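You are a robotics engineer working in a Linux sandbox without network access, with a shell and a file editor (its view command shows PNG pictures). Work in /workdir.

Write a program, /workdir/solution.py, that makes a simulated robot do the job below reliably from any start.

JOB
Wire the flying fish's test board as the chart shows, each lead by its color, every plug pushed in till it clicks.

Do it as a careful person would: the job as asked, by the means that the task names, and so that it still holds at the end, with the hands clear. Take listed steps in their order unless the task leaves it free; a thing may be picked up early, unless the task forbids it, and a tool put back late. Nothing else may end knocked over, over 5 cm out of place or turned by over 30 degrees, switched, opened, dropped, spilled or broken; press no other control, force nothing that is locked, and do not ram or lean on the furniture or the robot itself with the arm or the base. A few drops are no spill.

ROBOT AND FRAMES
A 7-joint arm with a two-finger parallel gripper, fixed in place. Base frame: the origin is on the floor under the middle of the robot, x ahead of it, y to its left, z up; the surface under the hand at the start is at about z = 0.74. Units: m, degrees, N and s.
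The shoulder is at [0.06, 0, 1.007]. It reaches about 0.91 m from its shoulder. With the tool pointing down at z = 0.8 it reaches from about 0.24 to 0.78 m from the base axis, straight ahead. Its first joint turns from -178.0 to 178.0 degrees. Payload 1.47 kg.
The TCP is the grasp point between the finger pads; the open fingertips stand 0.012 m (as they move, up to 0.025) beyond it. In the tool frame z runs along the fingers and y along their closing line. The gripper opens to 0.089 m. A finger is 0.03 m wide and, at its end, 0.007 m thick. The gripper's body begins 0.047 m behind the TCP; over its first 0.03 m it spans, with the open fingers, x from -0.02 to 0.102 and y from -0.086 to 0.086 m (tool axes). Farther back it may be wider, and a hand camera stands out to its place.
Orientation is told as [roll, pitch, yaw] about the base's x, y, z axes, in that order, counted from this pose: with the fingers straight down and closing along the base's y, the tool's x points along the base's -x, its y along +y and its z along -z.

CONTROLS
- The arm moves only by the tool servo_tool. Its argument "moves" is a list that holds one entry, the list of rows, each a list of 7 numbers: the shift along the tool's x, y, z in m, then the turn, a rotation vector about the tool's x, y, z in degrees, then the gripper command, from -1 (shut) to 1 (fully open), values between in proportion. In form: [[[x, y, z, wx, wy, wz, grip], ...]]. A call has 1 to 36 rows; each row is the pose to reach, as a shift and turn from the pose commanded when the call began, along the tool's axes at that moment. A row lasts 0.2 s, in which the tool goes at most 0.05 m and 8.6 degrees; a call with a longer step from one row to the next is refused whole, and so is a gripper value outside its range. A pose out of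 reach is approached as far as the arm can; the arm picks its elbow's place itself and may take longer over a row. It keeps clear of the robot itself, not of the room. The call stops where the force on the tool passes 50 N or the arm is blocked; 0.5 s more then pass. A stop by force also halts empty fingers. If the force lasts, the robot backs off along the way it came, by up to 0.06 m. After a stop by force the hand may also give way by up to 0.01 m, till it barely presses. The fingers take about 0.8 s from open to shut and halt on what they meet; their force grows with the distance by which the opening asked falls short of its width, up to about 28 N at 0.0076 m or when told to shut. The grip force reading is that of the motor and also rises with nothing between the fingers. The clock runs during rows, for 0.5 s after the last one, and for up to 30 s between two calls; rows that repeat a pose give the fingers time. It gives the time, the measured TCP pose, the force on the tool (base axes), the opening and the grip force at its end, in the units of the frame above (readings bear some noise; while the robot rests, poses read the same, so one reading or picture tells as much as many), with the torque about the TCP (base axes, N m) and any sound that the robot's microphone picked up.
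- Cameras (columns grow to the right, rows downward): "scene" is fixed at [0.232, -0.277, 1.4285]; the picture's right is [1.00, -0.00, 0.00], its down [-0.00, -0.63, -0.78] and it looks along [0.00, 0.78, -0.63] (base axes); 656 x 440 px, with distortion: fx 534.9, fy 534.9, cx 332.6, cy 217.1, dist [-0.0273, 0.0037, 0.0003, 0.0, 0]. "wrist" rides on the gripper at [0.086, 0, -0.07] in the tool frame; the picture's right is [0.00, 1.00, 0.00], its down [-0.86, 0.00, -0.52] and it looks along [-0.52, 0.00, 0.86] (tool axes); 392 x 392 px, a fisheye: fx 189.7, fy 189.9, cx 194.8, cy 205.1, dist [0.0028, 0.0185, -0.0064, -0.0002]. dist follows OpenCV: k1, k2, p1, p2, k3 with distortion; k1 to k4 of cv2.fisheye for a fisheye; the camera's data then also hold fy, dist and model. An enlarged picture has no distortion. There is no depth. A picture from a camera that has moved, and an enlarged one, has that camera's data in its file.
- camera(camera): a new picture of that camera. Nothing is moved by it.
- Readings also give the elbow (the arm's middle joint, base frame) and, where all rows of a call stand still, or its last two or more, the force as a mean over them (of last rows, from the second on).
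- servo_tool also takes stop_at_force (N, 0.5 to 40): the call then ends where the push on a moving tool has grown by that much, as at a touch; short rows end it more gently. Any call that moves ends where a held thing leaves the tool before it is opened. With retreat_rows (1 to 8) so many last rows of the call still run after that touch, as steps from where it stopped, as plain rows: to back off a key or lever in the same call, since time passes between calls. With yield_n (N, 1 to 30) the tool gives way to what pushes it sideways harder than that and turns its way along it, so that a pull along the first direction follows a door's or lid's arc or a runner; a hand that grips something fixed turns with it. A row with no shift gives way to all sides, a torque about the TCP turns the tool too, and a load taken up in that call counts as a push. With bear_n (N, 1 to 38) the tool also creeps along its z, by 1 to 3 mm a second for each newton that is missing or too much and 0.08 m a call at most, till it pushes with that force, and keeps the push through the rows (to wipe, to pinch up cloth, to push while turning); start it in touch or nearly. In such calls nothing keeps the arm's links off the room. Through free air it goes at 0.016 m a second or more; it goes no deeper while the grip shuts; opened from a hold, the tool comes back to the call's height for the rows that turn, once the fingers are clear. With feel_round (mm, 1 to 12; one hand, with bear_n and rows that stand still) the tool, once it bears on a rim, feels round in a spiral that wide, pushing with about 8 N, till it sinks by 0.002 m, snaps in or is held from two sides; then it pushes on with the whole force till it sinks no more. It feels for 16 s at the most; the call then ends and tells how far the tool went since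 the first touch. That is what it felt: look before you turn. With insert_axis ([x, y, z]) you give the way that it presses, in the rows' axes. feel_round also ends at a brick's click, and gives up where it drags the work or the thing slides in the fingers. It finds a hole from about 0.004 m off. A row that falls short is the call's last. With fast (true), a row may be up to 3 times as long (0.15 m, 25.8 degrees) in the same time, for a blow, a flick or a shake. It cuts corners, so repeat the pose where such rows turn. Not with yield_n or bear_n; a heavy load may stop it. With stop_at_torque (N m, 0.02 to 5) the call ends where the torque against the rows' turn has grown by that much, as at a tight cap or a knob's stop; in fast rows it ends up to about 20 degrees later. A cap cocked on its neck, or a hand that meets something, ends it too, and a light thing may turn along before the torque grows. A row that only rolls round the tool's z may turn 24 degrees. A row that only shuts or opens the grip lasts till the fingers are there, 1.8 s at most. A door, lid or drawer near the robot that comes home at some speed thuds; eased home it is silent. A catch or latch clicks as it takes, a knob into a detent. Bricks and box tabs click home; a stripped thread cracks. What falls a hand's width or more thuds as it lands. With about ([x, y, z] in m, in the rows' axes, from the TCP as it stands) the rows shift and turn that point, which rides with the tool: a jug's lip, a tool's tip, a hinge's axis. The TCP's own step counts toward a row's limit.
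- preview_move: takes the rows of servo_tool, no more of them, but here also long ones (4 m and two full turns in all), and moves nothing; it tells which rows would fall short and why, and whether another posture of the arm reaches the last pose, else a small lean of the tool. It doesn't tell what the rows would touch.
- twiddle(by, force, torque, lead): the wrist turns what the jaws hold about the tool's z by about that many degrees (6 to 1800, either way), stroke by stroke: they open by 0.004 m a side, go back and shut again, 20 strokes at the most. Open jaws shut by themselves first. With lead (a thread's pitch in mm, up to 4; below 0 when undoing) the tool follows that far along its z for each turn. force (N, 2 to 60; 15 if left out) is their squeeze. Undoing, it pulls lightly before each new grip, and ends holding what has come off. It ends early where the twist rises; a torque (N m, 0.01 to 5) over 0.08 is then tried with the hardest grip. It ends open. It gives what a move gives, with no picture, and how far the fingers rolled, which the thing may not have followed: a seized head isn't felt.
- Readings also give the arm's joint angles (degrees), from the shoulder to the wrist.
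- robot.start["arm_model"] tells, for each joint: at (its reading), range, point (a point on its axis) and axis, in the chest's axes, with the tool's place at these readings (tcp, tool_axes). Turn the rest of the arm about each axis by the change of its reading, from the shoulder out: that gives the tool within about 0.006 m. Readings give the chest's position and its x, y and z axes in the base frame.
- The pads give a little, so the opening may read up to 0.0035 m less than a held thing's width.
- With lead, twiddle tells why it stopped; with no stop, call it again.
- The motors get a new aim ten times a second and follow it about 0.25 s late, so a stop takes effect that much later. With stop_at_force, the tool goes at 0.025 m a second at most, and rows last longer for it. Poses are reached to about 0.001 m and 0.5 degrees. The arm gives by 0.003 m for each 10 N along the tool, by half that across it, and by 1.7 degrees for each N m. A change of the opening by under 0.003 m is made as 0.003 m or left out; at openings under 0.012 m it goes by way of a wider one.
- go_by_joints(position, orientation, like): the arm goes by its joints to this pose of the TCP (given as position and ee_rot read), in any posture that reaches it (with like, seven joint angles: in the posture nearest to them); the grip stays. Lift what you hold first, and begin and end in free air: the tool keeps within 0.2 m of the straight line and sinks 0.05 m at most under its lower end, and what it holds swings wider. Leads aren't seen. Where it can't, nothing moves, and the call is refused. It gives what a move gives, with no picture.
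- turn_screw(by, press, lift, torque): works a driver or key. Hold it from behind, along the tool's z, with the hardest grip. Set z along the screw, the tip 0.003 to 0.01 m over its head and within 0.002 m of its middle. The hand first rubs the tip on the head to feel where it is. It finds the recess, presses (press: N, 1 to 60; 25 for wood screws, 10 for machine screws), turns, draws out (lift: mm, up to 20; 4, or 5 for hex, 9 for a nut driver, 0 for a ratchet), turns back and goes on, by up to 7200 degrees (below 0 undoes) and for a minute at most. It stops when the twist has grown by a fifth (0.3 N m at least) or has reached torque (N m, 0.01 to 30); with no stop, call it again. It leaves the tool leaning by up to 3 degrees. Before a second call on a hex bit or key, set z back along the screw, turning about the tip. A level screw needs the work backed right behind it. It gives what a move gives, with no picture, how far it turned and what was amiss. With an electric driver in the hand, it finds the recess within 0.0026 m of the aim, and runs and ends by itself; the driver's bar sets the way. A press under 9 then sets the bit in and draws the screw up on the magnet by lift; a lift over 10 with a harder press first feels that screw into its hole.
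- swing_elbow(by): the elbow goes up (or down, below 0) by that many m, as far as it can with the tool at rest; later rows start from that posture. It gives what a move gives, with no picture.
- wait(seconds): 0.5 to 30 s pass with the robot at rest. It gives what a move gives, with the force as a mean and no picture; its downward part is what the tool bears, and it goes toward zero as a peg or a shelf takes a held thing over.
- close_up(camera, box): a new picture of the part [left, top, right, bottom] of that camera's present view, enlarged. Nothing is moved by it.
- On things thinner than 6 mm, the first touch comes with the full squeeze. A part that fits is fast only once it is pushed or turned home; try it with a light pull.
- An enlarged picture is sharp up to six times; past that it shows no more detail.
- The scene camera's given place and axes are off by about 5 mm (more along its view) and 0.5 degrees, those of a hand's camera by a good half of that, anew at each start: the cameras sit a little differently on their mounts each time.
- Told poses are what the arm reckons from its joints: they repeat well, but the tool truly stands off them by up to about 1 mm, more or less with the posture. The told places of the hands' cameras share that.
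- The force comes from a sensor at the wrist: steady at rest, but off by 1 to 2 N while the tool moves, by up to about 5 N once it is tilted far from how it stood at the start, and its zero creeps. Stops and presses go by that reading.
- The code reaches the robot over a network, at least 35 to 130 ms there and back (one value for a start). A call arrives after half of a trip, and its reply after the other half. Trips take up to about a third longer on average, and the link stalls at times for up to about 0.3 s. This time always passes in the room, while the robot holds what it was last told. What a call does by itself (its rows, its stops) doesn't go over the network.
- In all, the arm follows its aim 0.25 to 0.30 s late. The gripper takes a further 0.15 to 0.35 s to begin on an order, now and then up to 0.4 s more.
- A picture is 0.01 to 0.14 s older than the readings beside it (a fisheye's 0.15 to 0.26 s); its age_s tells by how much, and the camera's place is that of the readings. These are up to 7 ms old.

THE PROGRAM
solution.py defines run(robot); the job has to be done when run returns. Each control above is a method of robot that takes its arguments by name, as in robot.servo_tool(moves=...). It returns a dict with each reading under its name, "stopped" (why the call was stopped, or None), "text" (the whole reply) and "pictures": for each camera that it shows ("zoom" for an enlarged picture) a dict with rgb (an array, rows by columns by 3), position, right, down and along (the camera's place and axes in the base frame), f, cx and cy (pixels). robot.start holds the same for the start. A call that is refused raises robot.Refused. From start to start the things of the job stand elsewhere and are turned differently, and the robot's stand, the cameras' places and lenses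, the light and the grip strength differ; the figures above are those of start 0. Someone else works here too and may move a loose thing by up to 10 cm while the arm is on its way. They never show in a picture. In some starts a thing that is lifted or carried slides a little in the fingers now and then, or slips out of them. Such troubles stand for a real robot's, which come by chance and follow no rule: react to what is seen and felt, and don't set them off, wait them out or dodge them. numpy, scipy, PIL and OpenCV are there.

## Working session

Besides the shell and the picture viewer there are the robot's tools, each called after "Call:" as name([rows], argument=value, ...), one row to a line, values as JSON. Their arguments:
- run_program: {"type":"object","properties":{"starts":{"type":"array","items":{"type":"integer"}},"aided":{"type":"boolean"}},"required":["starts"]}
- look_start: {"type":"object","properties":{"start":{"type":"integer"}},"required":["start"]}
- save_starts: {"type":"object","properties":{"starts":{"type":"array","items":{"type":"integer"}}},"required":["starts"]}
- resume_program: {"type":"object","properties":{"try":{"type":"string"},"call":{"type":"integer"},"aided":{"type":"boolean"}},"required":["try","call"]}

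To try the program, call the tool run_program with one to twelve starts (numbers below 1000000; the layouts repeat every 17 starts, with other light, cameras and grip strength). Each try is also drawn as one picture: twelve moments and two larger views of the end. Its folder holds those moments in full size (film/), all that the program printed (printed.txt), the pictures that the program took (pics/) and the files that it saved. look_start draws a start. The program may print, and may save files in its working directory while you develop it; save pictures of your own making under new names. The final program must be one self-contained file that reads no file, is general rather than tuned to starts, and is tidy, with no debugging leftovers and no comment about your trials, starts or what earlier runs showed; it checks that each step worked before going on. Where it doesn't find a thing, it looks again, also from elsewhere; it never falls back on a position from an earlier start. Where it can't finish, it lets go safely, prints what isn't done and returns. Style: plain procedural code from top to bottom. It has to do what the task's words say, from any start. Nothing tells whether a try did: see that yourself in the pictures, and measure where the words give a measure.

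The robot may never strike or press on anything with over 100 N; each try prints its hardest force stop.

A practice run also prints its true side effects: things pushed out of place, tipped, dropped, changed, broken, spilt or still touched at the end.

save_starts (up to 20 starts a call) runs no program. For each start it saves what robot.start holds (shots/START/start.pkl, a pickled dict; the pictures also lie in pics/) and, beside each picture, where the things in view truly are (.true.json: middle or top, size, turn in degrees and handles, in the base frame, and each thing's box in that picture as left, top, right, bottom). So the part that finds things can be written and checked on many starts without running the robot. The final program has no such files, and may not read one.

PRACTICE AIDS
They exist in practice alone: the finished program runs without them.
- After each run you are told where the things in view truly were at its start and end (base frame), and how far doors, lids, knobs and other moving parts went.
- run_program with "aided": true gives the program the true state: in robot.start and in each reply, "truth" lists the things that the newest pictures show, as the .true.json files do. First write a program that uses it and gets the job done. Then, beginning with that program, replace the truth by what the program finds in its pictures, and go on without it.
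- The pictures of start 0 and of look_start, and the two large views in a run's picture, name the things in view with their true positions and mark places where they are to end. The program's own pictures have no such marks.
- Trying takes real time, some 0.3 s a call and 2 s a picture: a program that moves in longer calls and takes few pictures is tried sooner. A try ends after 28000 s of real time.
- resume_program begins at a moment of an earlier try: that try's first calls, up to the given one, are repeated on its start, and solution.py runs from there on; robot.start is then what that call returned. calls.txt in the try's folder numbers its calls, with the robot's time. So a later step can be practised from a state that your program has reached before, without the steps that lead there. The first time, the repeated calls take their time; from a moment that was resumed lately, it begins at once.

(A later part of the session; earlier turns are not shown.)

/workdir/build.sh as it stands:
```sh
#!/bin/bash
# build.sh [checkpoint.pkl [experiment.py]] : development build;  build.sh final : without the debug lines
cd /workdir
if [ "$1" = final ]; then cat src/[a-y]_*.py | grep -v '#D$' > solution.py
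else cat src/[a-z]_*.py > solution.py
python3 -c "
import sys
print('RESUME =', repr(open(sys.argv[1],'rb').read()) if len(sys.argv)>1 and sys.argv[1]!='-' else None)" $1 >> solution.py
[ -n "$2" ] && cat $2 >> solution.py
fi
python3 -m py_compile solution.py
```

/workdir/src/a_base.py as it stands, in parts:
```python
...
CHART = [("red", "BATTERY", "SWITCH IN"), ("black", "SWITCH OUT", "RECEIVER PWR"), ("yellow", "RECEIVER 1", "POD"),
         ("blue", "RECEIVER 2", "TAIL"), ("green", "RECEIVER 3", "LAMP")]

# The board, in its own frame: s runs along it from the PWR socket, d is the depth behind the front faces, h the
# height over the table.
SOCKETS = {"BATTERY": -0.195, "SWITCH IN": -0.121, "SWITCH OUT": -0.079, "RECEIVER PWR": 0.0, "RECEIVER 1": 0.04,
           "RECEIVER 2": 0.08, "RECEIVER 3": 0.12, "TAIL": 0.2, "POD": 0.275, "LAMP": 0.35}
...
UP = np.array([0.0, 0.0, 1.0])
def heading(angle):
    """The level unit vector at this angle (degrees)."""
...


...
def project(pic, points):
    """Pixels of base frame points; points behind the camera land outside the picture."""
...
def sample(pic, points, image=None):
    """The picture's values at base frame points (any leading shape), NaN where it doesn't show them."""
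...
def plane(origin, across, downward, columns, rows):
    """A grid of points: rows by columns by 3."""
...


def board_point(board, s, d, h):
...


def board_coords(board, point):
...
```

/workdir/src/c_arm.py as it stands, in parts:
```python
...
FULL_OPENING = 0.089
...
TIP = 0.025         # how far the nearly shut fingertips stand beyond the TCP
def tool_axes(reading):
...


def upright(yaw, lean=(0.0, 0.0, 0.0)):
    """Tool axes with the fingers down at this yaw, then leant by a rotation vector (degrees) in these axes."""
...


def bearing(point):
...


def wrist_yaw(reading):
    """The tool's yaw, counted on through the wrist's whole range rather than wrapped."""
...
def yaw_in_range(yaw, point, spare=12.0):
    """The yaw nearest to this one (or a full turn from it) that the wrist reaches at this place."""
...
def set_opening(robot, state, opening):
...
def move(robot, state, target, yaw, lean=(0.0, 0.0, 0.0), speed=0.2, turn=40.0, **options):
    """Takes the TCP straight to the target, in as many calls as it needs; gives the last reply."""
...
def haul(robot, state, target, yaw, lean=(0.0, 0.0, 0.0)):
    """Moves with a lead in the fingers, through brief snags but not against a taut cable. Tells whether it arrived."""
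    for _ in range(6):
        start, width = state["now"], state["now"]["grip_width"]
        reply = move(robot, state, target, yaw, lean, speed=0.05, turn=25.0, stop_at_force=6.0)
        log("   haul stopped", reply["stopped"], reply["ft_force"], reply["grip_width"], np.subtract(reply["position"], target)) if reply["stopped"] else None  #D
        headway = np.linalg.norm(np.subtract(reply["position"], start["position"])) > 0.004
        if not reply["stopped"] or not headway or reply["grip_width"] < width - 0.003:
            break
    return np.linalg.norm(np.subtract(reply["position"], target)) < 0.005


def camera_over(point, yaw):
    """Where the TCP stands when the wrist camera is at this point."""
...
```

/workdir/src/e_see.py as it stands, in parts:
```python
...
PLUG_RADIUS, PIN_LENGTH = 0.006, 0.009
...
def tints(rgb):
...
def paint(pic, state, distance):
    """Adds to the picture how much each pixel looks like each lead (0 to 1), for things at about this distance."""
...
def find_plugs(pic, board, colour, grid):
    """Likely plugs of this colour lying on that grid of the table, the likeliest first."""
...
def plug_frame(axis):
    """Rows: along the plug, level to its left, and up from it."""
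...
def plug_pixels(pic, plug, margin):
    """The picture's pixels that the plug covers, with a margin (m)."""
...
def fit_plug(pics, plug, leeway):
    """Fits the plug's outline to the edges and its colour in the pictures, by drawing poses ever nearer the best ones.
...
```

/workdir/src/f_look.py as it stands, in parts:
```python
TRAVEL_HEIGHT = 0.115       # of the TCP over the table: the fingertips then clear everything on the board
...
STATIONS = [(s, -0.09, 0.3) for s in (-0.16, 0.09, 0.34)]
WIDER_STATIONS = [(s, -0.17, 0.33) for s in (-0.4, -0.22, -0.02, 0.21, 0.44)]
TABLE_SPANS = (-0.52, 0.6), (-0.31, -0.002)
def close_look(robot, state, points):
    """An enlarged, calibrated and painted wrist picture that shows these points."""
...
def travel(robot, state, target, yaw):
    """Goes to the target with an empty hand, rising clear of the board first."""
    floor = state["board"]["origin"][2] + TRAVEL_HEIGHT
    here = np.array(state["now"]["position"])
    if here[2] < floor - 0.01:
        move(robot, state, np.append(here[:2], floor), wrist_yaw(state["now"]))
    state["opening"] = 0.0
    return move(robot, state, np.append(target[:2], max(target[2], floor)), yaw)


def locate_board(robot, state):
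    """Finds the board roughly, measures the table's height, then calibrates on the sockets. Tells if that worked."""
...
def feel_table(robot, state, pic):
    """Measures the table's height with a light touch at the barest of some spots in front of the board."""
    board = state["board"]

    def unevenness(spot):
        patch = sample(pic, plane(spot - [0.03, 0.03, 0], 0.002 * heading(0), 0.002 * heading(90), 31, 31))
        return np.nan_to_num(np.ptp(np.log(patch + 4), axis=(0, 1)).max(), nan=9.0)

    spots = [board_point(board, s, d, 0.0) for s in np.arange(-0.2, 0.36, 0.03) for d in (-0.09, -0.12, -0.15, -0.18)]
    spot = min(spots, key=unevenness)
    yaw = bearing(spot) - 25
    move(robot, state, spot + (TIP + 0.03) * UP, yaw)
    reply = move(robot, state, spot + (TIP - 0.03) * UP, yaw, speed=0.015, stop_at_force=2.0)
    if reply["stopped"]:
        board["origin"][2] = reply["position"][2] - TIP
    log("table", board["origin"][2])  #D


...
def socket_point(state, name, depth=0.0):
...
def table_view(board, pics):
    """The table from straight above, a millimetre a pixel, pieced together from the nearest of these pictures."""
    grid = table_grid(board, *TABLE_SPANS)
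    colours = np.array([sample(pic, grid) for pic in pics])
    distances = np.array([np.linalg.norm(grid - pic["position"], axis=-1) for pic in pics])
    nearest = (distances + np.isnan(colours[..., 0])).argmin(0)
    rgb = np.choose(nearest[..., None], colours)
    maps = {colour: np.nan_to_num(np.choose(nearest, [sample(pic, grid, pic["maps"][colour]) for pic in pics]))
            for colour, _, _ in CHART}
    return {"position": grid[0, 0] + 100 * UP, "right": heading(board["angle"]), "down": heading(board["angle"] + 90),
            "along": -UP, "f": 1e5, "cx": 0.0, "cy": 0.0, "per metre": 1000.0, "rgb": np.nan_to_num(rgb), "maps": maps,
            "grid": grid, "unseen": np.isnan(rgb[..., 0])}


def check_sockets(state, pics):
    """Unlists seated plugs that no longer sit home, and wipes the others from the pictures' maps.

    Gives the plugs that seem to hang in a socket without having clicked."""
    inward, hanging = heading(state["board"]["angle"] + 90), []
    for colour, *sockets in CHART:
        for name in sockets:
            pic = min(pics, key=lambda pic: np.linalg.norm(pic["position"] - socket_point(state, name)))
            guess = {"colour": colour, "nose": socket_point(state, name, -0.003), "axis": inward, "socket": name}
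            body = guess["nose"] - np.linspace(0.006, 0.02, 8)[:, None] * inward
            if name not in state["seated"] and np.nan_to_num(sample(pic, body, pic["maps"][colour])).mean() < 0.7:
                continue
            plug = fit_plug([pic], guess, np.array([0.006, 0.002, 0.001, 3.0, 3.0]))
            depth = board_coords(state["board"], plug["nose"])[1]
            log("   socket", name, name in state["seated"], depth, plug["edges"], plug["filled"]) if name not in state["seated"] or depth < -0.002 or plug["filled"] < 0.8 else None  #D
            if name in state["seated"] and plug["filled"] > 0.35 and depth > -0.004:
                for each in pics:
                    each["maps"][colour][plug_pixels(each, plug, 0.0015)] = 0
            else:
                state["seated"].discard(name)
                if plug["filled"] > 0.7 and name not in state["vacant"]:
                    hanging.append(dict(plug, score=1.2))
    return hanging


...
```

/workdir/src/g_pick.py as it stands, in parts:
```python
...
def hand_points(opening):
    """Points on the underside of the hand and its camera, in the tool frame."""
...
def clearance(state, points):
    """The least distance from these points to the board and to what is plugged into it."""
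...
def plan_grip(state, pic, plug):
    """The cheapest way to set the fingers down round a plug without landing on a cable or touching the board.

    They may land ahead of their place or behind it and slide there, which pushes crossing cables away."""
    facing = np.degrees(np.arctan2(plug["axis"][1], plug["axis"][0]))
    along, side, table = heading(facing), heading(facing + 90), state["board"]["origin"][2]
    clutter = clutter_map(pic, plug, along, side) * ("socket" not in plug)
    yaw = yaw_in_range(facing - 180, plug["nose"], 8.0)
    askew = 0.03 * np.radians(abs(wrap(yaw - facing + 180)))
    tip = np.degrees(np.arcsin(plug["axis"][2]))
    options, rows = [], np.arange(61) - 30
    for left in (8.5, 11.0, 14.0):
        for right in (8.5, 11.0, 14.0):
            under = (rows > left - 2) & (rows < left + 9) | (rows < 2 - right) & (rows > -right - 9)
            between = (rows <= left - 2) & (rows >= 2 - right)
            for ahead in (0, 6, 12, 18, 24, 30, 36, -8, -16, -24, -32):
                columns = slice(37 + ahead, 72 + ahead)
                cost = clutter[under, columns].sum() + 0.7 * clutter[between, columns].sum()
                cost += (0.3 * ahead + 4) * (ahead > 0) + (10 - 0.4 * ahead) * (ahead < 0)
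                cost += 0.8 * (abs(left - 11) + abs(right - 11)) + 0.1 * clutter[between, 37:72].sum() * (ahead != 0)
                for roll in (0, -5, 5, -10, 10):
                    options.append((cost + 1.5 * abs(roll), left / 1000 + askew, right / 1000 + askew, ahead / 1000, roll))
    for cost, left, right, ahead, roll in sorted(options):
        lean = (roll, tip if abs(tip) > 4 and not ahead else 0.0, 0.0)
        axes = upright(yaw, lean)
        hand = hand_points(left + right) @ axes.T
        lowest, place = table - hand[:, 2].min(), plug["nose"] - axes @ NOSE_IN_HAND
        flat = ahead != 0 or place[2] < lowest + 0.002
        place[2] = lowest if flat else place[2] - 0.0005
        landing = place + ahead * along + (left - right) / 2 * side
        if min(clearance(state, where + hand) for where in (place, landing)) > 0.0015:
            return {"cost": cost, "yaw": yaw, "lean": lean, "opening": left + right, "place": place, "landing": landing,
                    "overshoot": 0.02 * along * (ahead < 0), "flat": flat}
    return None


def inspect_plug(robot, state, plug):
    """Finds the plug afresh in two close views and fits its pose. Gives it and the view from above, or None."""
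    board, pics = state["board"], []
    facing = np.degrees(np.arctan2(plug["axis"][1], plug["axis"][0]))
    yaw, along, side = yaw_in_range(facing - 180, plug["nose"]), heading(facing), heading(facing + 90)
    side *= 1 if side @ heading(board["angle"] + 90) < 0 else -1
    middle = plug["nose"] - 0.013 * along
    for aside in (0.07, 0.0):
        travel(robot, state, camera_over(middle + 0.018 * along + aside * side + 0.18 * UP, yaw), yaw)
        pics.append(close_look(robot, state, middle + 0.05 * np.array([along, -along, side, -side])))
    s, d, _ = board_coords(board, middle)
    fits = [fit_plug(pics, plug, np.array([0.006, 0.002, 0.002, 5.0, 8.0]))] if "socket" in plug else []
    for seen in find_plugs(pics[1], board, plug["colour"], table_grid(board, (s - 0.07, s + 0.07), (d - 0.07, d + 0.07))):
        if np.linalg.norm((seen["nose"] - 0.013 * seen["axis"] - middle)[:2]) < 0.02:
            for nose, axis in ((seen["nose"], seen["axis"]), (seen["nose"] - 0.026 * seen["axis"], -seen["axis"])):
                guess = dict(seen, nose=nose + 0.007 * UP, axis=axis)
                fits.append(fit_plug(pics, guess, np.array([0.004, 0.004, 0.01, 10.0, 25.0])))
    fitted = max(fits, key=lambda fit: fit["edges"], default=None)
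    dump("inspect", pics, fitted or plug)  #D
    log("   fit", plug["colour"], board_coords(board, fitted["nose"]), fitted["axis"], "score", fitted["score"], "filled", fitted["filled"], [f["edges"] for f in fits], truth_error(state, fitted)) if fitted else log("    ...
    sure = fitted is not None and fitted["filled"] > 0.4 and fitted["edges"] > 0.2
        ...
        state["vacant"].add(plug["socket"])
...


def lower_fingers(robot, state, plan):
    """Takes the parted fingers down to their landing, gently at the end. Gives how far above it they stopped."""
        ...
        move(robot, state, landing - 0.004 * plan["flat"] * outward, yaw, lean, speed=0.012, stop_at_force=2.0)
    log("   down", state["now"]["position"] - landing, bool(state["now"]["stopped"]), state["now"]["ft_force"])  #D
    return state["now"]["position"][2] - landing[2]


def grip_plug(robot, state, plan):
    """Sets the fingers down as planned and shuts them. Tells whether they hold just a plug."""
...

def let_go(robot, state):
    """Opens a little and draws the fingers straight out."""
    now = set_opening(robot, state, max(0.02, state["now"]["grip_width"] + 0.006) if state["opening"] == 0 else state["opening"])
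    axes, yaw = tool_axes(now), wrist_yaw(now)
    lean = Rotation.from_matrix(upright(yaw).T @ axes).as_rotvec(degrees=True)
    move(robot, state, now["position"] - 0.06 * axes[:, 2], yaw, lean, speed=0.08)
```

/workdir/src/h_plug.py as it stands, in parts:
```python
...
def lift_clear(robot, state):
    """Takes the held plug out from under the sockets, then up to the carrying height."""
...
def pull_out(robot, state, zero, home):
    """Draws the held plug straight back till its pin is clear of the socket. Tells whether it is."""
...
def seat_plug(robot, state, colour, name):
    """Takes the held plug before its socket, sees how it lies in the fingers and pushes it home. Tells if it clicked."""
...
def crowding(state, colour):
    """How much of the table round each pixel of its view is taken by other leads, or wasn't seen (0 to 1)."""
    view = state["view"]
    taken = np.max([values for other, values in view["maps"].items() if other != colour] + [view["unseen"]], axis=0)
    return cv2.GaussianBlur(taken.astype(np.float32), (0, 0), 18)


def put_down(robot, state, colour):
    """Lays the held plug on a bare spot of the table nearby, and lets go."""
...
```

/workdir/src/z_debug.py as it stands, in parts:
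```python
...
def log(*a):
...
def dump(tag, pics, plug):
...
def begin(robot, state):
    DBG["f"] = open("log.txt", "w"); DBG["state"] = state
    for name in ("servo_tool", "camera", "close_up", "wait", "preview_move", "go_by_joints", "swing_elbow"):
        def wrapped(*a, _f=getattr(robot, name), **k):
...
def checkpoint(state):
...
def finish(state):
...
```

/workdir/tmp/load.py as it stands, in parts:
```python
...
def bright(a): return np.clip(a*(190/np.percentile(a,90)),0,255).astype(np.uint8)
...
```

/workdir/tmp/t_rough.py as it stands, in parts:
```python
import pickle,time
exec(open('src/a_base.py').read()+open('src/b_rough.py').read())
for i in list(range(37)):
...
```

```bash
cd /workdir && cp -r src src_v2 && cat > src/i_drag.py <<'E'


CABLE_LENGTH = 0.33         # from one plug's tail to the other's
TRACE_STEP = 0.004


def trace_cable(view, colour, start, angles, spread):
    """Follows a lead's cable over the table's view, under other leads too, from near the start at one of these angles.

    Gives the points of the likeliest smooth course, as far as it shows."""
    own, others = cv2.GaussianBlur(view["maps"][colour], (0, 0), 1.0), cv2.dilate(other_leads(view, colour), None)
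    gain = np.maximum(2.4 * np.minimum(own, 0.8) - 1, 0.9 * others - 1)
    turns = np.array([0, -6, 6, -14, 14, -25, 25, -42, 42])
    aside, angles = (v.ravel() for v in np.meshgrid(np.linspace(-spread, spread, 13), np.radians(angles)))
    courses = (start[0] + 1j * start[1] + 1j * aside * np.exp(1j * angles))[:, None]
    scores, best = np.zeros(len(courses)), (0.0, courses[0])
    for _ in range(round(CABLE_LENGTH / TRACE_STEP)):
        angles = angles[:, None] + np.radians(turns)
        ends = courses[:, -1:] + TRACE_STEP * np.exp(1j * angles)
        gains = sample(view, np.stack([ends.real, ends.imag, np.full(ends.shape, view["grid"][0, 0, 2])], -1), gain)
        again = (np.abs(courses[:, None, :-2] - ends[..., None]) < 0.004).any(-1)
        scores = (scores[:, None] + np.minimum(np.nan_to_num(gains, nan=-1.0), 1 - 1.2 * again) - (turns / 36) ** 2).ravel()
        order = np.argsort(-scores)
        cells = np.round(ends.ravel() / 0.002) + 1e4 * np.round(angles.ravel() / 0.2)
        kept = order[np.sort(np.unique(cells[order], return_index=True)[1])[:250]]
        courses = np.column_stack([courses[kept // len(turns)], ends.ravel()[kept]])
        angles, scores = angles.ravel()[kept], scores[kept]
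        if scores[0] > best[0]:
            best = scores[0], courses[0]
        if scores[0] < best[0] - 9:
            break
    return np.column_stack([best[1].real, best[1].imag, np.full(len(best[1]), view["grid"][0, 0, 2])])


def plan_pinch(state, colour, course):
    """Where to pinch a cable: on a bare stretch early in its course, past leads that cross it there. None if nowhere."""
    view, options = state["view"], []
    others = other_leads(view, colour)
    everything = np.maximum(others, view["maps"][colour])
    under = np.nan_to_num(sample(view, course, others)) > 0.4
    for i in range(4, len(course) - 4):
        along = (course[i + 3] - course[i - 3]) / np.linalg.norm(course[i + 3] - course[i - 3])
        side, middle = np.cross(UP, along), course[i - 3:i + 4].mean(0)
        patch = plane(middle - 0.017 * along - 0.02 * side, 0.001 * along, 0.001 * side, 35, 41)
        lying, foreign = (np.nan_to_num(sample(view, patch, values), nan=1.0).mean(1) for values in (everything, others))
        cost = 5 * abs(i * TRACE_STEP - 0.035) + 0.4 * under[i:i + 15].any() + 5 * view["off table"][view_cell(view, middle)]
        cost += 0.6 * sum(np.linalg.norm(spot[:2] - middle[:2]) < 0.015 for spot in state["pinched"])
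        for half in (9, 6):
            rows = np.abs(np.arange(41) - 20)
            blocked = 12 * lying[(rows > half - 3) & (rows < half + 10)].mean() + 4 * foreign[rows < half].mean()
            options.append((cost + blocked + 0.1 * (9 - half), i, half, middle, along))
    for cost, i, half, middle, along in sorted(options, key=lambda option: option[0]):
        landing = np.append(middle[:2], state["board"]["origin"][2] + TIP)
        yaw = bearing(landing) - 270 + (np.degrees(np.arctan2(along[1], along[0])) - bearing(landing) + 90) % 180
        if cost < 5 and clearance(state, landing + hand_points(0.002 * half) @ upright(yaw).T) > 0.002:
            return {"yaw": yaw, "lean": (0.0, 0.0, 0.0), "opening": 0.002 * half, "landing": landing, "flat": True,
                    "length": i * TRACE_STEP, "along": along, "cost": cost}
    return None


def drag_goal(state, colour, end, plan, length):
    """Where to take the pinched cable so that the plug, trailing this length behind it, comes to lie in the open."""
    board, view = state["board"], state["view"]
    goals, crowded = view["grid"][::10, ::10], crowding(state, colour)
    back, way = (end - goals) * [1, 1, 0], (goals - plan["landing"]) * [1, 1, 0]
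    far, run = np.linalg.norm(back, axis=-1) + 1e-6, np.linalg.norm(way, axis=-1) + 1e-6
    rests = goals + back * ((0.9 * length + 0.02) / far)[..., None]
    cost = 8 * np.nan_to_num(sample(view, rests, crowded), nan=1.0) + 2 * crowded[::10, ::10]
    cost += 2 * run + 30 * np.maximum(0, length + 0.07 - far) - 0.25 * (way @ plan["along"]) / run
    cost += 30 * np.maximum(0, np.abs(board_coords(board, rests)[1] + 0.15) - 0.055)
    s, d, _ = board_coords(board, goals)
    cost += 10 * ((np.abs(d + 0.155) > 0.08) | (np.abs(s - 0.08) > 0.42))
    for name in LEADS[colour] & state["seated"]:
        span = np.linalg.norm(goals - socket_point(state, name, -0.04), axis=-1)
        cost += 60 * np.maximum(0, span - 0.8 * (CABLE_LENGTH - length))
    return goals.reshape(-1, 3)[cost.argmin()]


def drag_lead(robot, state, colour, course, unseen=0.0):
    """Pinches a cable and draws the plug at the start of its course (or so much farther on) out into the open.

    Tells whether there was a place to pinch."""
    plan = plan_pinch(state, colour, course)
    if plan is None:
        log("   no pinch", len(course))  #D
        return False
    goal, landing = drag_goal(state, colour, course[0], plan, plan["length"] + unseen), plan["landing"]
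    log("   drag", colour, board_coords(state["board"], landing)[:2], "to", board_coords(state["board"], goal)[:2], {k: plan[k] for k in ("opening", "length", "cost")}, len(course))  #D
    state["pinched"].append(landing)
    travel(robot, state, landing, plan["yaw"])
    if lower_fingers(robot, state, plan) < 0.005 and set_opening(robot, state, 0.0)["grip_width"] < 0.006:
        log("   pinched", state["now"]["grip_width"])  #D
        goal, onward = np.append(goal[:2], landing[2]), goal - course[0]
        turn = np.degrees(np.arctan2(np.cross(plan["along"], onward)[2], plan["along"] @ onward))
        yaw = np.clip(plan["yaw"] + np.clip(turn, -70, 70), bearing(goal) - 345, bearing(goal) - 15)
        for part, high in ((0.0, 0.012), (0.5, 0.035), (1.0, 0.02)):
            if not haul(robot, state, landing + part * (goal - landing) + high * UP, plan["yaw"] + part * (yaw - plan["yaw"])):
                break
        low = np.append(state["now"]["position"][:2], landing[2] + 0.004)
        move(robot, state, low, wrist_yaw(state["now"]), speed=0.025, stop_at_force=3.0)
    let_go(robot, state)
    return True
E
cat > src/j_run.py <<'E'


CLEAN = 12.0        # a plug whose grip is riskier than this is dragged clear first


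def burial(board, plugs, name):
    """How badly a plug in this socket would bar the way to these loose plugs."""
    s, d, _ = board_coords(board, np.array([plug["nose"] - 0.016 * plug["axis"] for plug in plugs]).reshape(-1, 3))
    return (np.interp(np.abs(s - SOCKETS[name]), (0.04, 0.07), (1, 0)) * np.interp(d, (-0.11, -0.06), (0, 1))).sum()


def choose(state, loose):
    """The plug to take next, and its socket.

    Uncovered plugs go first, then begun leads and plugs near the board; none is seated over a loose one if that can wait."""
    board, options = state["board"], []
    for plug in loose:
        plan = plan_grip(state, state["view"], plug)
        plug["risk"] = min(plan["risk"], 35.0) if plan else 35.0
    for colour, *sockets in CHART:
        free = [name for name in sockets if name not in state["seated"]]
        plugs = [plug for plug in loose if plug["colour"] == colour]
        foreign = [plug for plug in loose if plug["colour"] != colour]
        for plug in plugs:
            s, d, _ = board_coords(board, plug["nose"] - 0.016 * plug["axis"])
            cost = plug["risk"] - 100 * d - 25 * (len(free) == 1) + 8 * len(state["attempts"][colour])
            cost += 30 * sum(burial(board, foreign, name) for name in free)
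            name = min(free, key=lambda name: abs(SOCKETS[name] - s))
            for other in [other for other in plugs if other is not plug and "socket" not in plug]:
                on_left = np.cross(plug["axis"] + other["axis"], plug["nose"] - other["nose"])[2] > 0
                name = free[0 if on_left else 1]
                cost += 0.4 * other["risk"] + 1000 * ("socket" in other)
                cost += 50 * max(burial(board, [other], name), np.interp(board_coords(board, other["nose"])[1], (-0.07, -0.03), (0, 1)))
                cost += 150 * max(0.0, np.linalg.norm(other["nose"] - socket_point(state, name)) - 0.25)
            log("   option", colour, name, (s, d), "score", plug["score"], "risk", plug["risk"], "cost", cost)  #D
            options.append((cost, len(options), plug, name))
    return min(options)[2:]


def wire_plug(robot, state, plug, plan, name):
    """Takes one plug to its socket. Tells whether it clicked in; the hand ends empty either way."""
    colour, table = plug["colour"], state["board"]["origin"][2]
    zero = np.array(state["now"]["ft_force"])
    if not grip_plug(robot, state, plan):
        let_go(robot, state)
        return False
    height = (plug["nose"] - 0.016 * plug["axis"])[2]
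    state["grip depth"] = state["now"]["position"][2] - (height if height > table + 0.0085 else table + PLUG_RADIUS)
    if "socket" in plug:
        home = state["now"]["position"] + socket_point(state, plug["socket"]) - plug["nose"]
        pull_out(robot, state, zero, home)
    if lift_clear(robot, state) and seat_plug(robot, state, colour, name):
        let_go(robot, state)
        return True
    put_down(robot, state, colour)
    return False


def work_on(robot, state, plug, name):
    """Looks closely at a plug, then wires it or drags it clear; where one way keeps failing, it takes the other."""
    attempts = state["attempts"][plug["colour"]]
    state["pull"] = min(6.0 + 3 * attempts.count("grip"), 15.0)
    found = inspect_plug(robot, state, plug)
    if found is None:
        state["unconfirmed"].append(plug["nose"])
        return
    plug, plan = found[0], plan_grip(state, found[1], found[0])
    log("   plan", plan and dict({k: v for k, v in plan.items() if k in ("risk", "yaw", "lean", "opening", "flat")}, off=plug_frame(plug["axis"]) @ (plan["landing"] - plan["place"])))  #D
    bearable = CLEAN + 25 * (attempts.count("drag") // 2)
    if plan and ("socket" in plug or plan["risk"] <= bearable and attempts[-2:] != ["grip", "grip"]):
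        attempts.append("grip")
        if wire_plug(robot, state, plug, plan, name):
            state["seated"].add(name)
            state["vacant"].clear()
            attempts.clear()
        else: log("   FAILED"); state["failed"].append(plug["nose"])  #D
    else:
        attempts.append("drag")
        backward = np.degrees(np.arctan2(-plug["axis"][1], -plug["axis"][0]))
        course = trace_cable(state["view"], plug["colour"], plug["nose"] - 0.03 * plug["axis"], [backward], 0.003)
        drag_lead(robot, state, plug["colour"], course)


def uncover_plug(robot, state):
    """Follows a lead whose plug doesn't show as far as it goes, and draws that end out. Tells whether it could."""
    board, view = state["board"], state["view"]
    for colour in sorted(LEADS, key=lambda colour: len(state["attempts"][colour])):
        seated = list(LEADS[colour] & state["seated"])
        if len(seated) == 1:
            course = trace_cable(view, colour, socket_point(state, seated[0], -0.04), [board["angle"] - 90], 0.014)
            unseen = CABLE_LENGTH - TRACE_STEP * len(course)
        elif not seated:
            thickest = view["grid"].reshape(-1, 3)[cv2.blur(view["maps"][colour], (9, 9)).argmax()]
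            course, unseen = trace_cable(view, colour, thickest, np.arange(0, 360, 20), 0.003), 0.03
        if len(seated) < 2 and drag_lead(robot, state, colour, course[::-1], np.clip(unseen, 0.0, 0.1)):
            state["attempts"][colour].append("drag")
            state["unconfirmed"].clear()
            return True
    return False


def wire_board(robot, state):
    """Looks the table over and wires one plug after another, till all sit or nothing more can be done."""
    for _ in range(50):
        checkpoint(state)  #D
        loose = survey(robot, state, STATIONS)
        if len(state["seated"]) == len(SOCKETS):
            return
        loose = loose or survey(robot, state, WIDER_STATIONS)
        if loose:
            plug, name = choose(state, loose)
            log("TAKE", plug["colour"], name, plug["risk"])  #D
            work_on(robot, state, plug, name)
        elif not uncover_plug(robot, state):
            return


def run(robot):
    start = robot.start
    start = start if "wrist" in start.get("pictures", {}) else robot.camera(camera="wrist")  #D
    axes, camera = tool_axes(start), start["pictures"]["wrist"]
    mount = dict(camera, position=axes.T @ (camera["position"] - start["position"]),
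                 **{name: axes.T @ camera[name] for name in ("right", "down", "along")})
    state = {"now": start, "opening": 0.0, "pull": 6.0, "mount": mount, "board": {"origin": 0.74 * UP},
             "seated": set(), "vacant": set(), "unconfirmed": [], "pinched": [], "socket errors": [],
             "attempts": {colour: [] for colour in LEADS}}
    begin(robot, state)  #D
    try:
        if locate_board(robot, state):
            wire_board(robot, state)
    except robot.Refused as refusal:
        print("A call was refused:", refusal)
        let_go(robot, state)
    missing = [name for name in SOCKETS if name not in state["seated"]]
    print("Not done: no plug in " + ", ".join(missing) + "." if missing else "All ten plugs are in.")
    finish(state)  #D
E
python3 - <<'E'
def sub(fn, a, b):
    s=open(fn).read(); assert s.count(a)==1, (fn, a, s.count(a)); open(fn,'w').write(s.replace(a,b))
sub('src/a_base.py', '''"LAMP")]
''', '''"LAMP")]
LEADS = {colour: set(sockets) for colour, *sockets in CHART}
''')
sub('src/c_arm.py', 'stop_at_force=6.0)', 'stop_at_force=state["pull"])')
sub('src/f_look.py', '''    """Goes to the target with an empty hand, rising clear of the board first."""
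    floor = state["board"]["origin"][2] + TRAVEL_HEIGHT
    here = np.array(state["now"]["position"])
    if here[2] < floor - 0.01:
        move(robot, state, np.append(here[:2], floor), wrist_yaw(state["now"]))
    state["opening"] = 0.0
    return move(robot, state, np.append(target[:2], max(target[2], floor)), yaw)
''', '''    """Goes to the target with an empty hand, rising clear of the board first.

    The fingers stay apart, so that they can't pinch a cable that has ridden up with them."""
    height = max(target[2], state["board"]["origin"][2] + TRAVEL_HEIGHT)
    here = np.array(state["now"]["position"])
    if here[2] < height - 0.02:
        move(robot, state, np.append(here[:2], height), wrist_yaw(state["now"]))
    state["opening"] = 0.035
    return move(robot, state, np.append(target[:2], height), yaw)
''')
sub('src/f_look.py', '''    yaw = bearing(spot) - 25
    move(''', '''    yaw, state["opening"] = bearing(spot) - 25, 0.0
    move(''')
sub('src/f_look.py', '(-0.4, -0.22, -0.02, 0.21, 0.44)', '(-0.35, -0.2, 0.0, 0.22, 0.44)')
sub('src/f_look.py', '''    maps = {colour: np.nan_to_num(np.choose(nearest, [sample(pic, grid, pic["maps"][colour]) for pic in pics]))
            for colour, _, _ in CHART}
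''', '''    bright = tints(rgb)[0]
    steps = np.median(np.nan_to_num(np.abs(bright[4:124] - bright[:120]))[:, 270:920], axis=1)
    off_table = np.isnan(bright)
    off_table[:steps.argmax() + 6] |= steps.max() > 0.06
    maps = {colour: np.where(off_table, 0, np.choose(nearest, [sample(pic, grid, pic["maps"][colour]) for pic in pics]))
            for colour in pics[0]["maps"]}
''')
sub('src/f_look.py', '''"grid": grid, "unseen": np.isnan(rgb[..., 0])}
''', '''"grid": grid, "off table": off_table}


def other_leads(view, colour):
    return np.max([values for other, values in view["maps"].items() if other != colour], axis=0)
''')
s=open('src/f_look.py').read()
i=s.index('def check_sockets'); 
s=s[:i]+'''def check_sockets(state, pics, sharp):
    """Moves the seated plugs to a map of their own in each picture; sharp pictures unlist those that aren't home.

    Gives the plugs that seem to hang in a socket without having clicked."""
    inward, hanging = heading(state["board"]["angle"] + 90), []
    for pic in pics:
        pic["maps"]["seated"] = np.zeros_like(pic["maps"]["black"])
    for colour, *sockets in CHART:
        for name in sockets:
            pic = min(pics, key=lambda pic: np.linalg.norm(pic["position"] - socket_point(state, name)))
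            guess = {"colour": colour, "nose": socket_point(state, name, -0.003), "axis": inward, "socket": name}
            body = sample(pic, guess["nose"] - np.linspace(0.006, 0.02, 8)[:, None] * inward, pic["maps"][colour]).mean()
            if np.isnan(body) or name not in state["seated"] and body < 0.45:
                continue
            plug = fit_plug([pic], guess, np.array([0.006, 0.002, 0.001, 3.0, 3.0]))
            depth = board_coords(state["board"], plug["nose"])[1]
            log("   socket", name, name in state["seated"], depth, plug["edges"], plug["filled"]) if name not in state["seated"] or depth < -0.003 or plug["filled"] < 0.45 else None  #D
            if name in state["seated"] and (plug["filled"] > 0.3 and depth > -0.0045 or not sharp):
                for each in pics:
                    covered = plug_pixels(each, plug, 0.0015)
                    each["maps"][colour][covered], each["maps"]["seated"][covered] = 0, 1
            else:
                state["seated"].discard(name)
                if plug["filled"] > 0.45 and plug["edges"] > 0.2 and name not in state["vacant"]:
                    hanging.append(dict(plug, score=1.2))
    return hanging


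def survey(robot, state, stations):
    """Looks down on the table from these stations. Gives the plugs that are still to be pushed in."""
    board, pics = state["board"], []
    yaw, here = board["angle"] - 90, board_coords(board, state["now"]["position"])[0]
    for s, d, h in stations[::1 if here < stations[len(stations) // 2][0] else -1]:
        place = board_point(board, s, d, h)
        travel(robot, state, camera_over(place, yaw), yaw_in_range(yaw, place))
        spread = board_point(board, [s - 0.14, s + 0.14, s, s], [-0.14, -0.14, 0.005, -0.28], 0.0)
        pics.append(close_look(robot, state, spread))
    dump("survey", pics, {})  #D
    loose = check_sockets(state, pics, stations is STATIONS)
    view = state["view"] = table_view(board, pics)
    for colour, sockets in LEADS.items():
        hanging = [plug for plug in loose if plug["colour"] == colour]
        wanted = len(sockets - state["seated"]) - len(hanging)
        found = find_plugs(view, board, colour, view["grid"]) if wanted else []
        log("   found", colour, [p["score"] for p in found]) if wanted and (len(found) != wanted or found[-1]["score"] < 1.2) else None  #D
        found = [plug for plug in found if plug["score"] > (0.95 if stations is STATIONS else 0.85)
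                 and all(np.linalg.norm((plug["nose"] - other["nose"])[:2]) > 0.02 for other in hanging)
                 and sum(np.linalg.norm(plug["nose"] - spot) < 0.012 for spot in state["unconfirmed"]) < 2]
        loose += [fit_plug([view], plug, np.array([0.003, 0.003, 0.0, 8.0, 0.0])) for plug in found[:wanted]]
    return loose
'''
open('src/f_look.py','w').write(s)
sub('src/h_plug.py', '''    taken = np.max([values for other, values in view["maps"].items() if other != colour] + [view["unseen"]], axis=0)
    return cv2.GaussianBlur(taken.astype(np.float32), (0, 0), 18)''', '''    return cv2.GaussianBlur(np.maximum(other_leads(view, colour), view["off table"]).astype(np.float32), (0, 0), 18)''')
sub('src/h_plug.py', "or wasn't seen (0 to 1)", "or isn't known to be there (0 to 1)")
sub('src/i_drag.py', ''' + 5 * view["off table"][view_cell(view, middle)]
''', '''
        cost += 20 * np.nan_to_num(sample(view, patch, view["off table"]), nan=1.0).mean()
''')
sub('src/g_pick.py', '''            for ahead in (0, 6, 12, 18, 24, 30, 36, -8, -16, -24, -32):
                columns = slice(37 + ahead, 72 + ahead)
                cost = clutter[under, columns].sum() + 0.7 * clutter[between, columns].sum()
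                cost += (0.3 * ahead + 4) * (ahead > 0) + (10 - 0.4 * ahead) * (ahead < 0)
                cost += 0.8 * (abs(left - 11) + abs(right - 11)) + 0.1 * clutter[between, 37:72].sum() * (ahead != 0)
                for roll in (0, -5, 5, -10, 10):
                    options.append((cost + 1.5 * abs(roll), left / 1000 + askew, right / 1000 + askew, ahead / 1000, roll))
    for cost, left, right, ahead, roll in sorted(options):
''', '''            for ahead in (0, 6, 12, 18, 24, 30, 36, -8, -16, -24, -32) if abs(tip) < 10 else (0,):
                columns = slice(37 + ahead, 72 + ahead)
                risk = clutter[under, columns].sum() + 0.7 * clutter[between, columns].sum()
                risk += (0.3 * ahead + 4) * (ahead > 0) + (10 - 0.4 * ahead) * (ahead < 0)
                risk += 0.8 * (abs(left - 11) + abs(right - 11)) + 0.1 * clutter[between, 37:72].sum() * (ahead != 0)
                options += [(risk + abs(roll), risk, left / 1000 + askew, right / 1000 + askew, ahead / 1000, roll)
                            for roll in (0, -5, 5, -10, 10)]
    for _, risk, left, right, ahead, roll in sorted(options):
''')
sub('src/g_pick.py', 'return {"cost": cost, "yaw"', 'return {"risk": risk, "yaw"')
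sub('src/g_pick.py', 'The cheapest way', 'The least risky way')
sub('src/g_pick.py', '0.01, 10.0, 25.0]', '0.01, 10.0, 35.0]')
s=open('src/g_pick.py').read()
i=s.index('def let_go')
s=s[:i]+'''def let_go(robot, state):
    """Opens a little and draws the fingers straight out; where a cable holds them back, it opens wider."""
    now = state["now"]
    axes, yaw = tool_axes(now), wrist_yaw(now)
    lean = Rotation.from_matrix(upright(yaw).T @ axes).as_rotvec(degrees=True)
    least = state["opening"] or max(0.02, now["grip_width"] + 0.006)
    for wider in (0.0, 0.01, 0.025):
        set_opening(robot, state, min(least + wider, FULL_OPENING))
        if haul(robot, state, now["position"] - 0.055 * axes[:, 2], yaw, lean):
            return
'''
open('src/g_pick.py','w').write(s)
sub('src/z_debug.py', '''DBG["state"] = state
''', '''DBG["state"] = state; state["failed"] = []
''')
sub('src/g_pick.py', 'bool(state["now"]["stopped"]), state["now"]["ft_force"])  #D\n    return state', 'bool(state["now"]["stopped"]), state["now"]["ft_force"], state["now"]["grip_width"] - plan["opening"])  #D\n    return state')
E
./build.sh
cat > tmp/t14.py <<'E'
exec(open('tmp/load.py').read())
ims=[]
for a in sys.argv[1:]:
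    run,n=a.split(':'); fn=glob.glob('runs/%s/d%03d_*.pkl'%(run,int(n)))[0]; d=pickle.load(open(fn,'rb')); st=dict(d['state'],vacant=set(),pinched=[],unconfirmed=[],attempts={c:[] for c in LEADS}); B=st['board']
    pics=[paint(p,st,0.3) for p in d['pics']]; check_sockets(st,pics,True); v=st['view']=table_view(B,pics)
    im=bright(v['rgb']); im[v['off table']]//=3
    P=lambda p: tuple(int(x) for x in project(v,p)[0])
    t=time.time(); L=[]
    for c in LEADS:
        want=len(LEADS[c]-st['seated']); F=[p for p in find_plugs(v,B,c,v['grid']) if p['score']>0.95][:want] if want else []
        jobs=[]
        for p in F:
            p=fit_plug([v],p,np.array([0.003,0.003,0,8,0])); g=plan_grip(st,v,p)
            co=trace_cable(v,c,p['nose']-0.03*p['axis'],[np.degrees(np.arctan2(-p['axis'][1],-p['axis'][0]))],0.003); L.append(len(co))
            if not g or g['risk']>CLEAN: jobs.append((co,0))
        if want==1 and not F:
            co=trace_cable(v,c,socket_point(st,list(LEADS[c]&st['seated'])[0],-0.04),[B['angle']-90],0.014); jobs.append((co[::-1],np.clip(CABLE_LENGTH-TRACE_STEP*len(co),0,0.1)))
        for co,un in jobs:
            for q in co: cv2.circle(im,P(q),1,(255,255,255),-1)
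            pl=plan_pinch(st,c,co)
            if pl:
                g=drag_goal(st,c,co[0],pl,pl['length']+un); la=pl['landing'].copy(); la[2]=g[2]
                cv2.arrowedLine(im,P(la),P(g),(255,0,255),1); cv2.circle(im,P(la),7,(255,0,255),1); print(a,c,len(co),'pinch',round(pl['cost'],2),pl['length'],pl['opening'])
            else: print(a,c,'none')
    print(a,L,round(time.time()-t,1)); ims.append(im[::-1,150:1000].copy())
if len(ims)%2: ims.append(ims[0]*0)
cv2.imwrite('tmp/o.png',np.vstack([np.hstack(ims[i:i+2]) for i in range(0,len(ims),2)])[...,::-1])
E
python3 tmp/t14.py 016_start0:10 016_start0:20 016_start0:47 016_start11:30 016_start4:1 016_start4:7 016_start4:34 016_start1:28
```

```text
016_start0:10 black 82 pinch 0.17 0.068 0.018000000000000002
016_start0:10 blue 83 pinch 0.24 0.084 0.018000000000000002
016_start0:10 [82, 83, 83, 83, 83, 83, 62] 3.7
016_start0:20 black 82 pinch 0.06 0.048 0.018000000000000002
016_start0:20 [82, 83, 83, 83] 2.4
016_start0:47 blue 56 pinch 0.01 0.036000000000000004 0.018000000000000002
016_start0:47 [] 0.5
016_start11:30 red 83 pinch 0.01 0.036000000000000004 0.018000000000000002
016_start11:30 green 83 pinch 0.94 0.224 0.018000000000000002
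016_start11:30 [83, 83] 1.5
016_start4:1 red 83 pinch 0.01 0.036000000000000004 0.018000000000000002
016_start4:1 black 83 pinch 0.38 0.048 0.012
016_start4:1 yellow 83 pinch 0.61 0.148 0.018000000000000002
016_start4:1 blue 50 pinch 0.95 0.116 0.012
016_start4:1 green 83 pinch 0.68 0.168 0.018000000000000002
016_start4:1 [83, 83, 83, 83, 83, 83, 14, 50, 83, 83] 4.7
016_start4:7 red 83 pinch 0.01 0.036000000000000004 0.018000000000000002
016_start4:7 black 83 pinch 0.56 0.052000000000000005 0.012
016_start4:7 yellow 83 pinch 0.01 0.036000000000000004 0.018000000000000002
016_start4:7 blue 68 pinch 1.73 0.196 0.012
016_start4:7 blue 51 pinch 1.15 0.048 0.012
016_start4:7 green 83 pinch 0.28 0.092 0.018000000000000002
016_start4:7 [83, 83, 83, 83, 83, 68, 51, 83] 4.1
016_start4:34 blue 46 pinch 0.39 0.112 0.018000000000000002
016_start4:34 [46] 0.7
016_start1:28 red 83 pinch 0.01 0.036000000000000004 0.018000000000000002
016_start1:28 [83] 0.7
```

View /workdir/tmp/o.png

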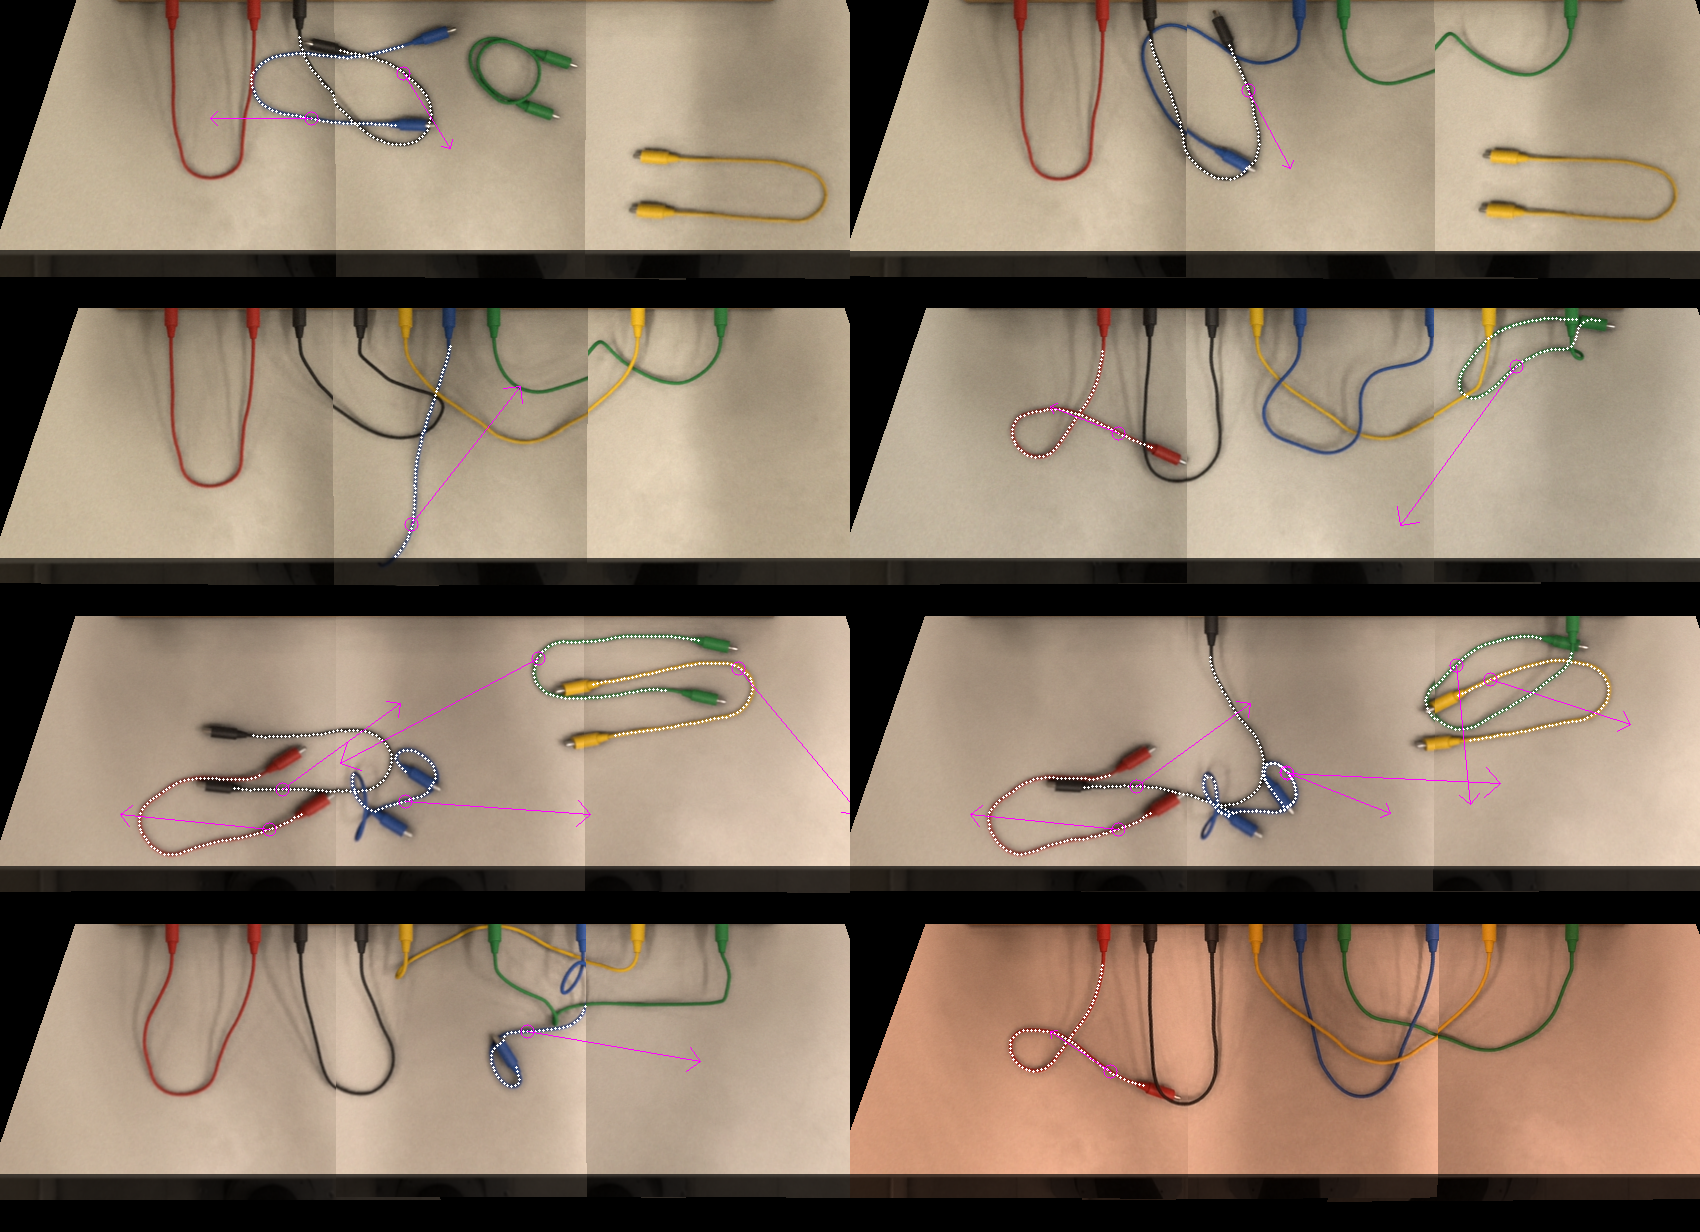

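```bash
cd /workdir && python3 - <<'E'
def sub(fn, a, b):
    s=open(fn).read(); assert s.count(a)==1, (fn, a, s.count(a)); open(fn,'w').write(s.replace(a,b))
sub('src/i_drag.py', '''        cost = 5 * abs(i * TRACE_STEP - 0.035) + 0.4 * under[i:i + 15].any()
''', '''        cost = np.interp(i * TRACE_STEP, (0.0, 0.035, 0.14, 0.33), (0.2, 0.0, 0.6, 4.5)) + 0.3 * under[i:18].any()
''')
E
./build.sh; python3 tmp/t14.py 016_start11:30 016_start4:1 | cut -c1-80; rm -rf runs/014_*/pics runs/016_*/pics
```

```text
016_start11:30 red 83 pinch 0.01 0.036000000000000004 0.018000000000000002
016_start11:30 green 83 pinch 1.21 0.132 0.012
016_start11:30 [83, 83] 1.7
016_start4:1 red 83 pinch 0.01 0.036000000000000004 0.018000000000000002
016_start4:1 black 83 pinch 0.39 0.048 0.012
016_start4:1 yellow 83 pinch 0.7 0.1 0.018000000000000002
016_start4:1 blue 50 pinch 1.01 0.116 0.012
016_start4:1 green 83 pinch 1.19 0.168 0.018000000000000002
016_start4:1 [83, 83, 83, 83, 83, 83, 14, 50, 83, 83] 4.8
```

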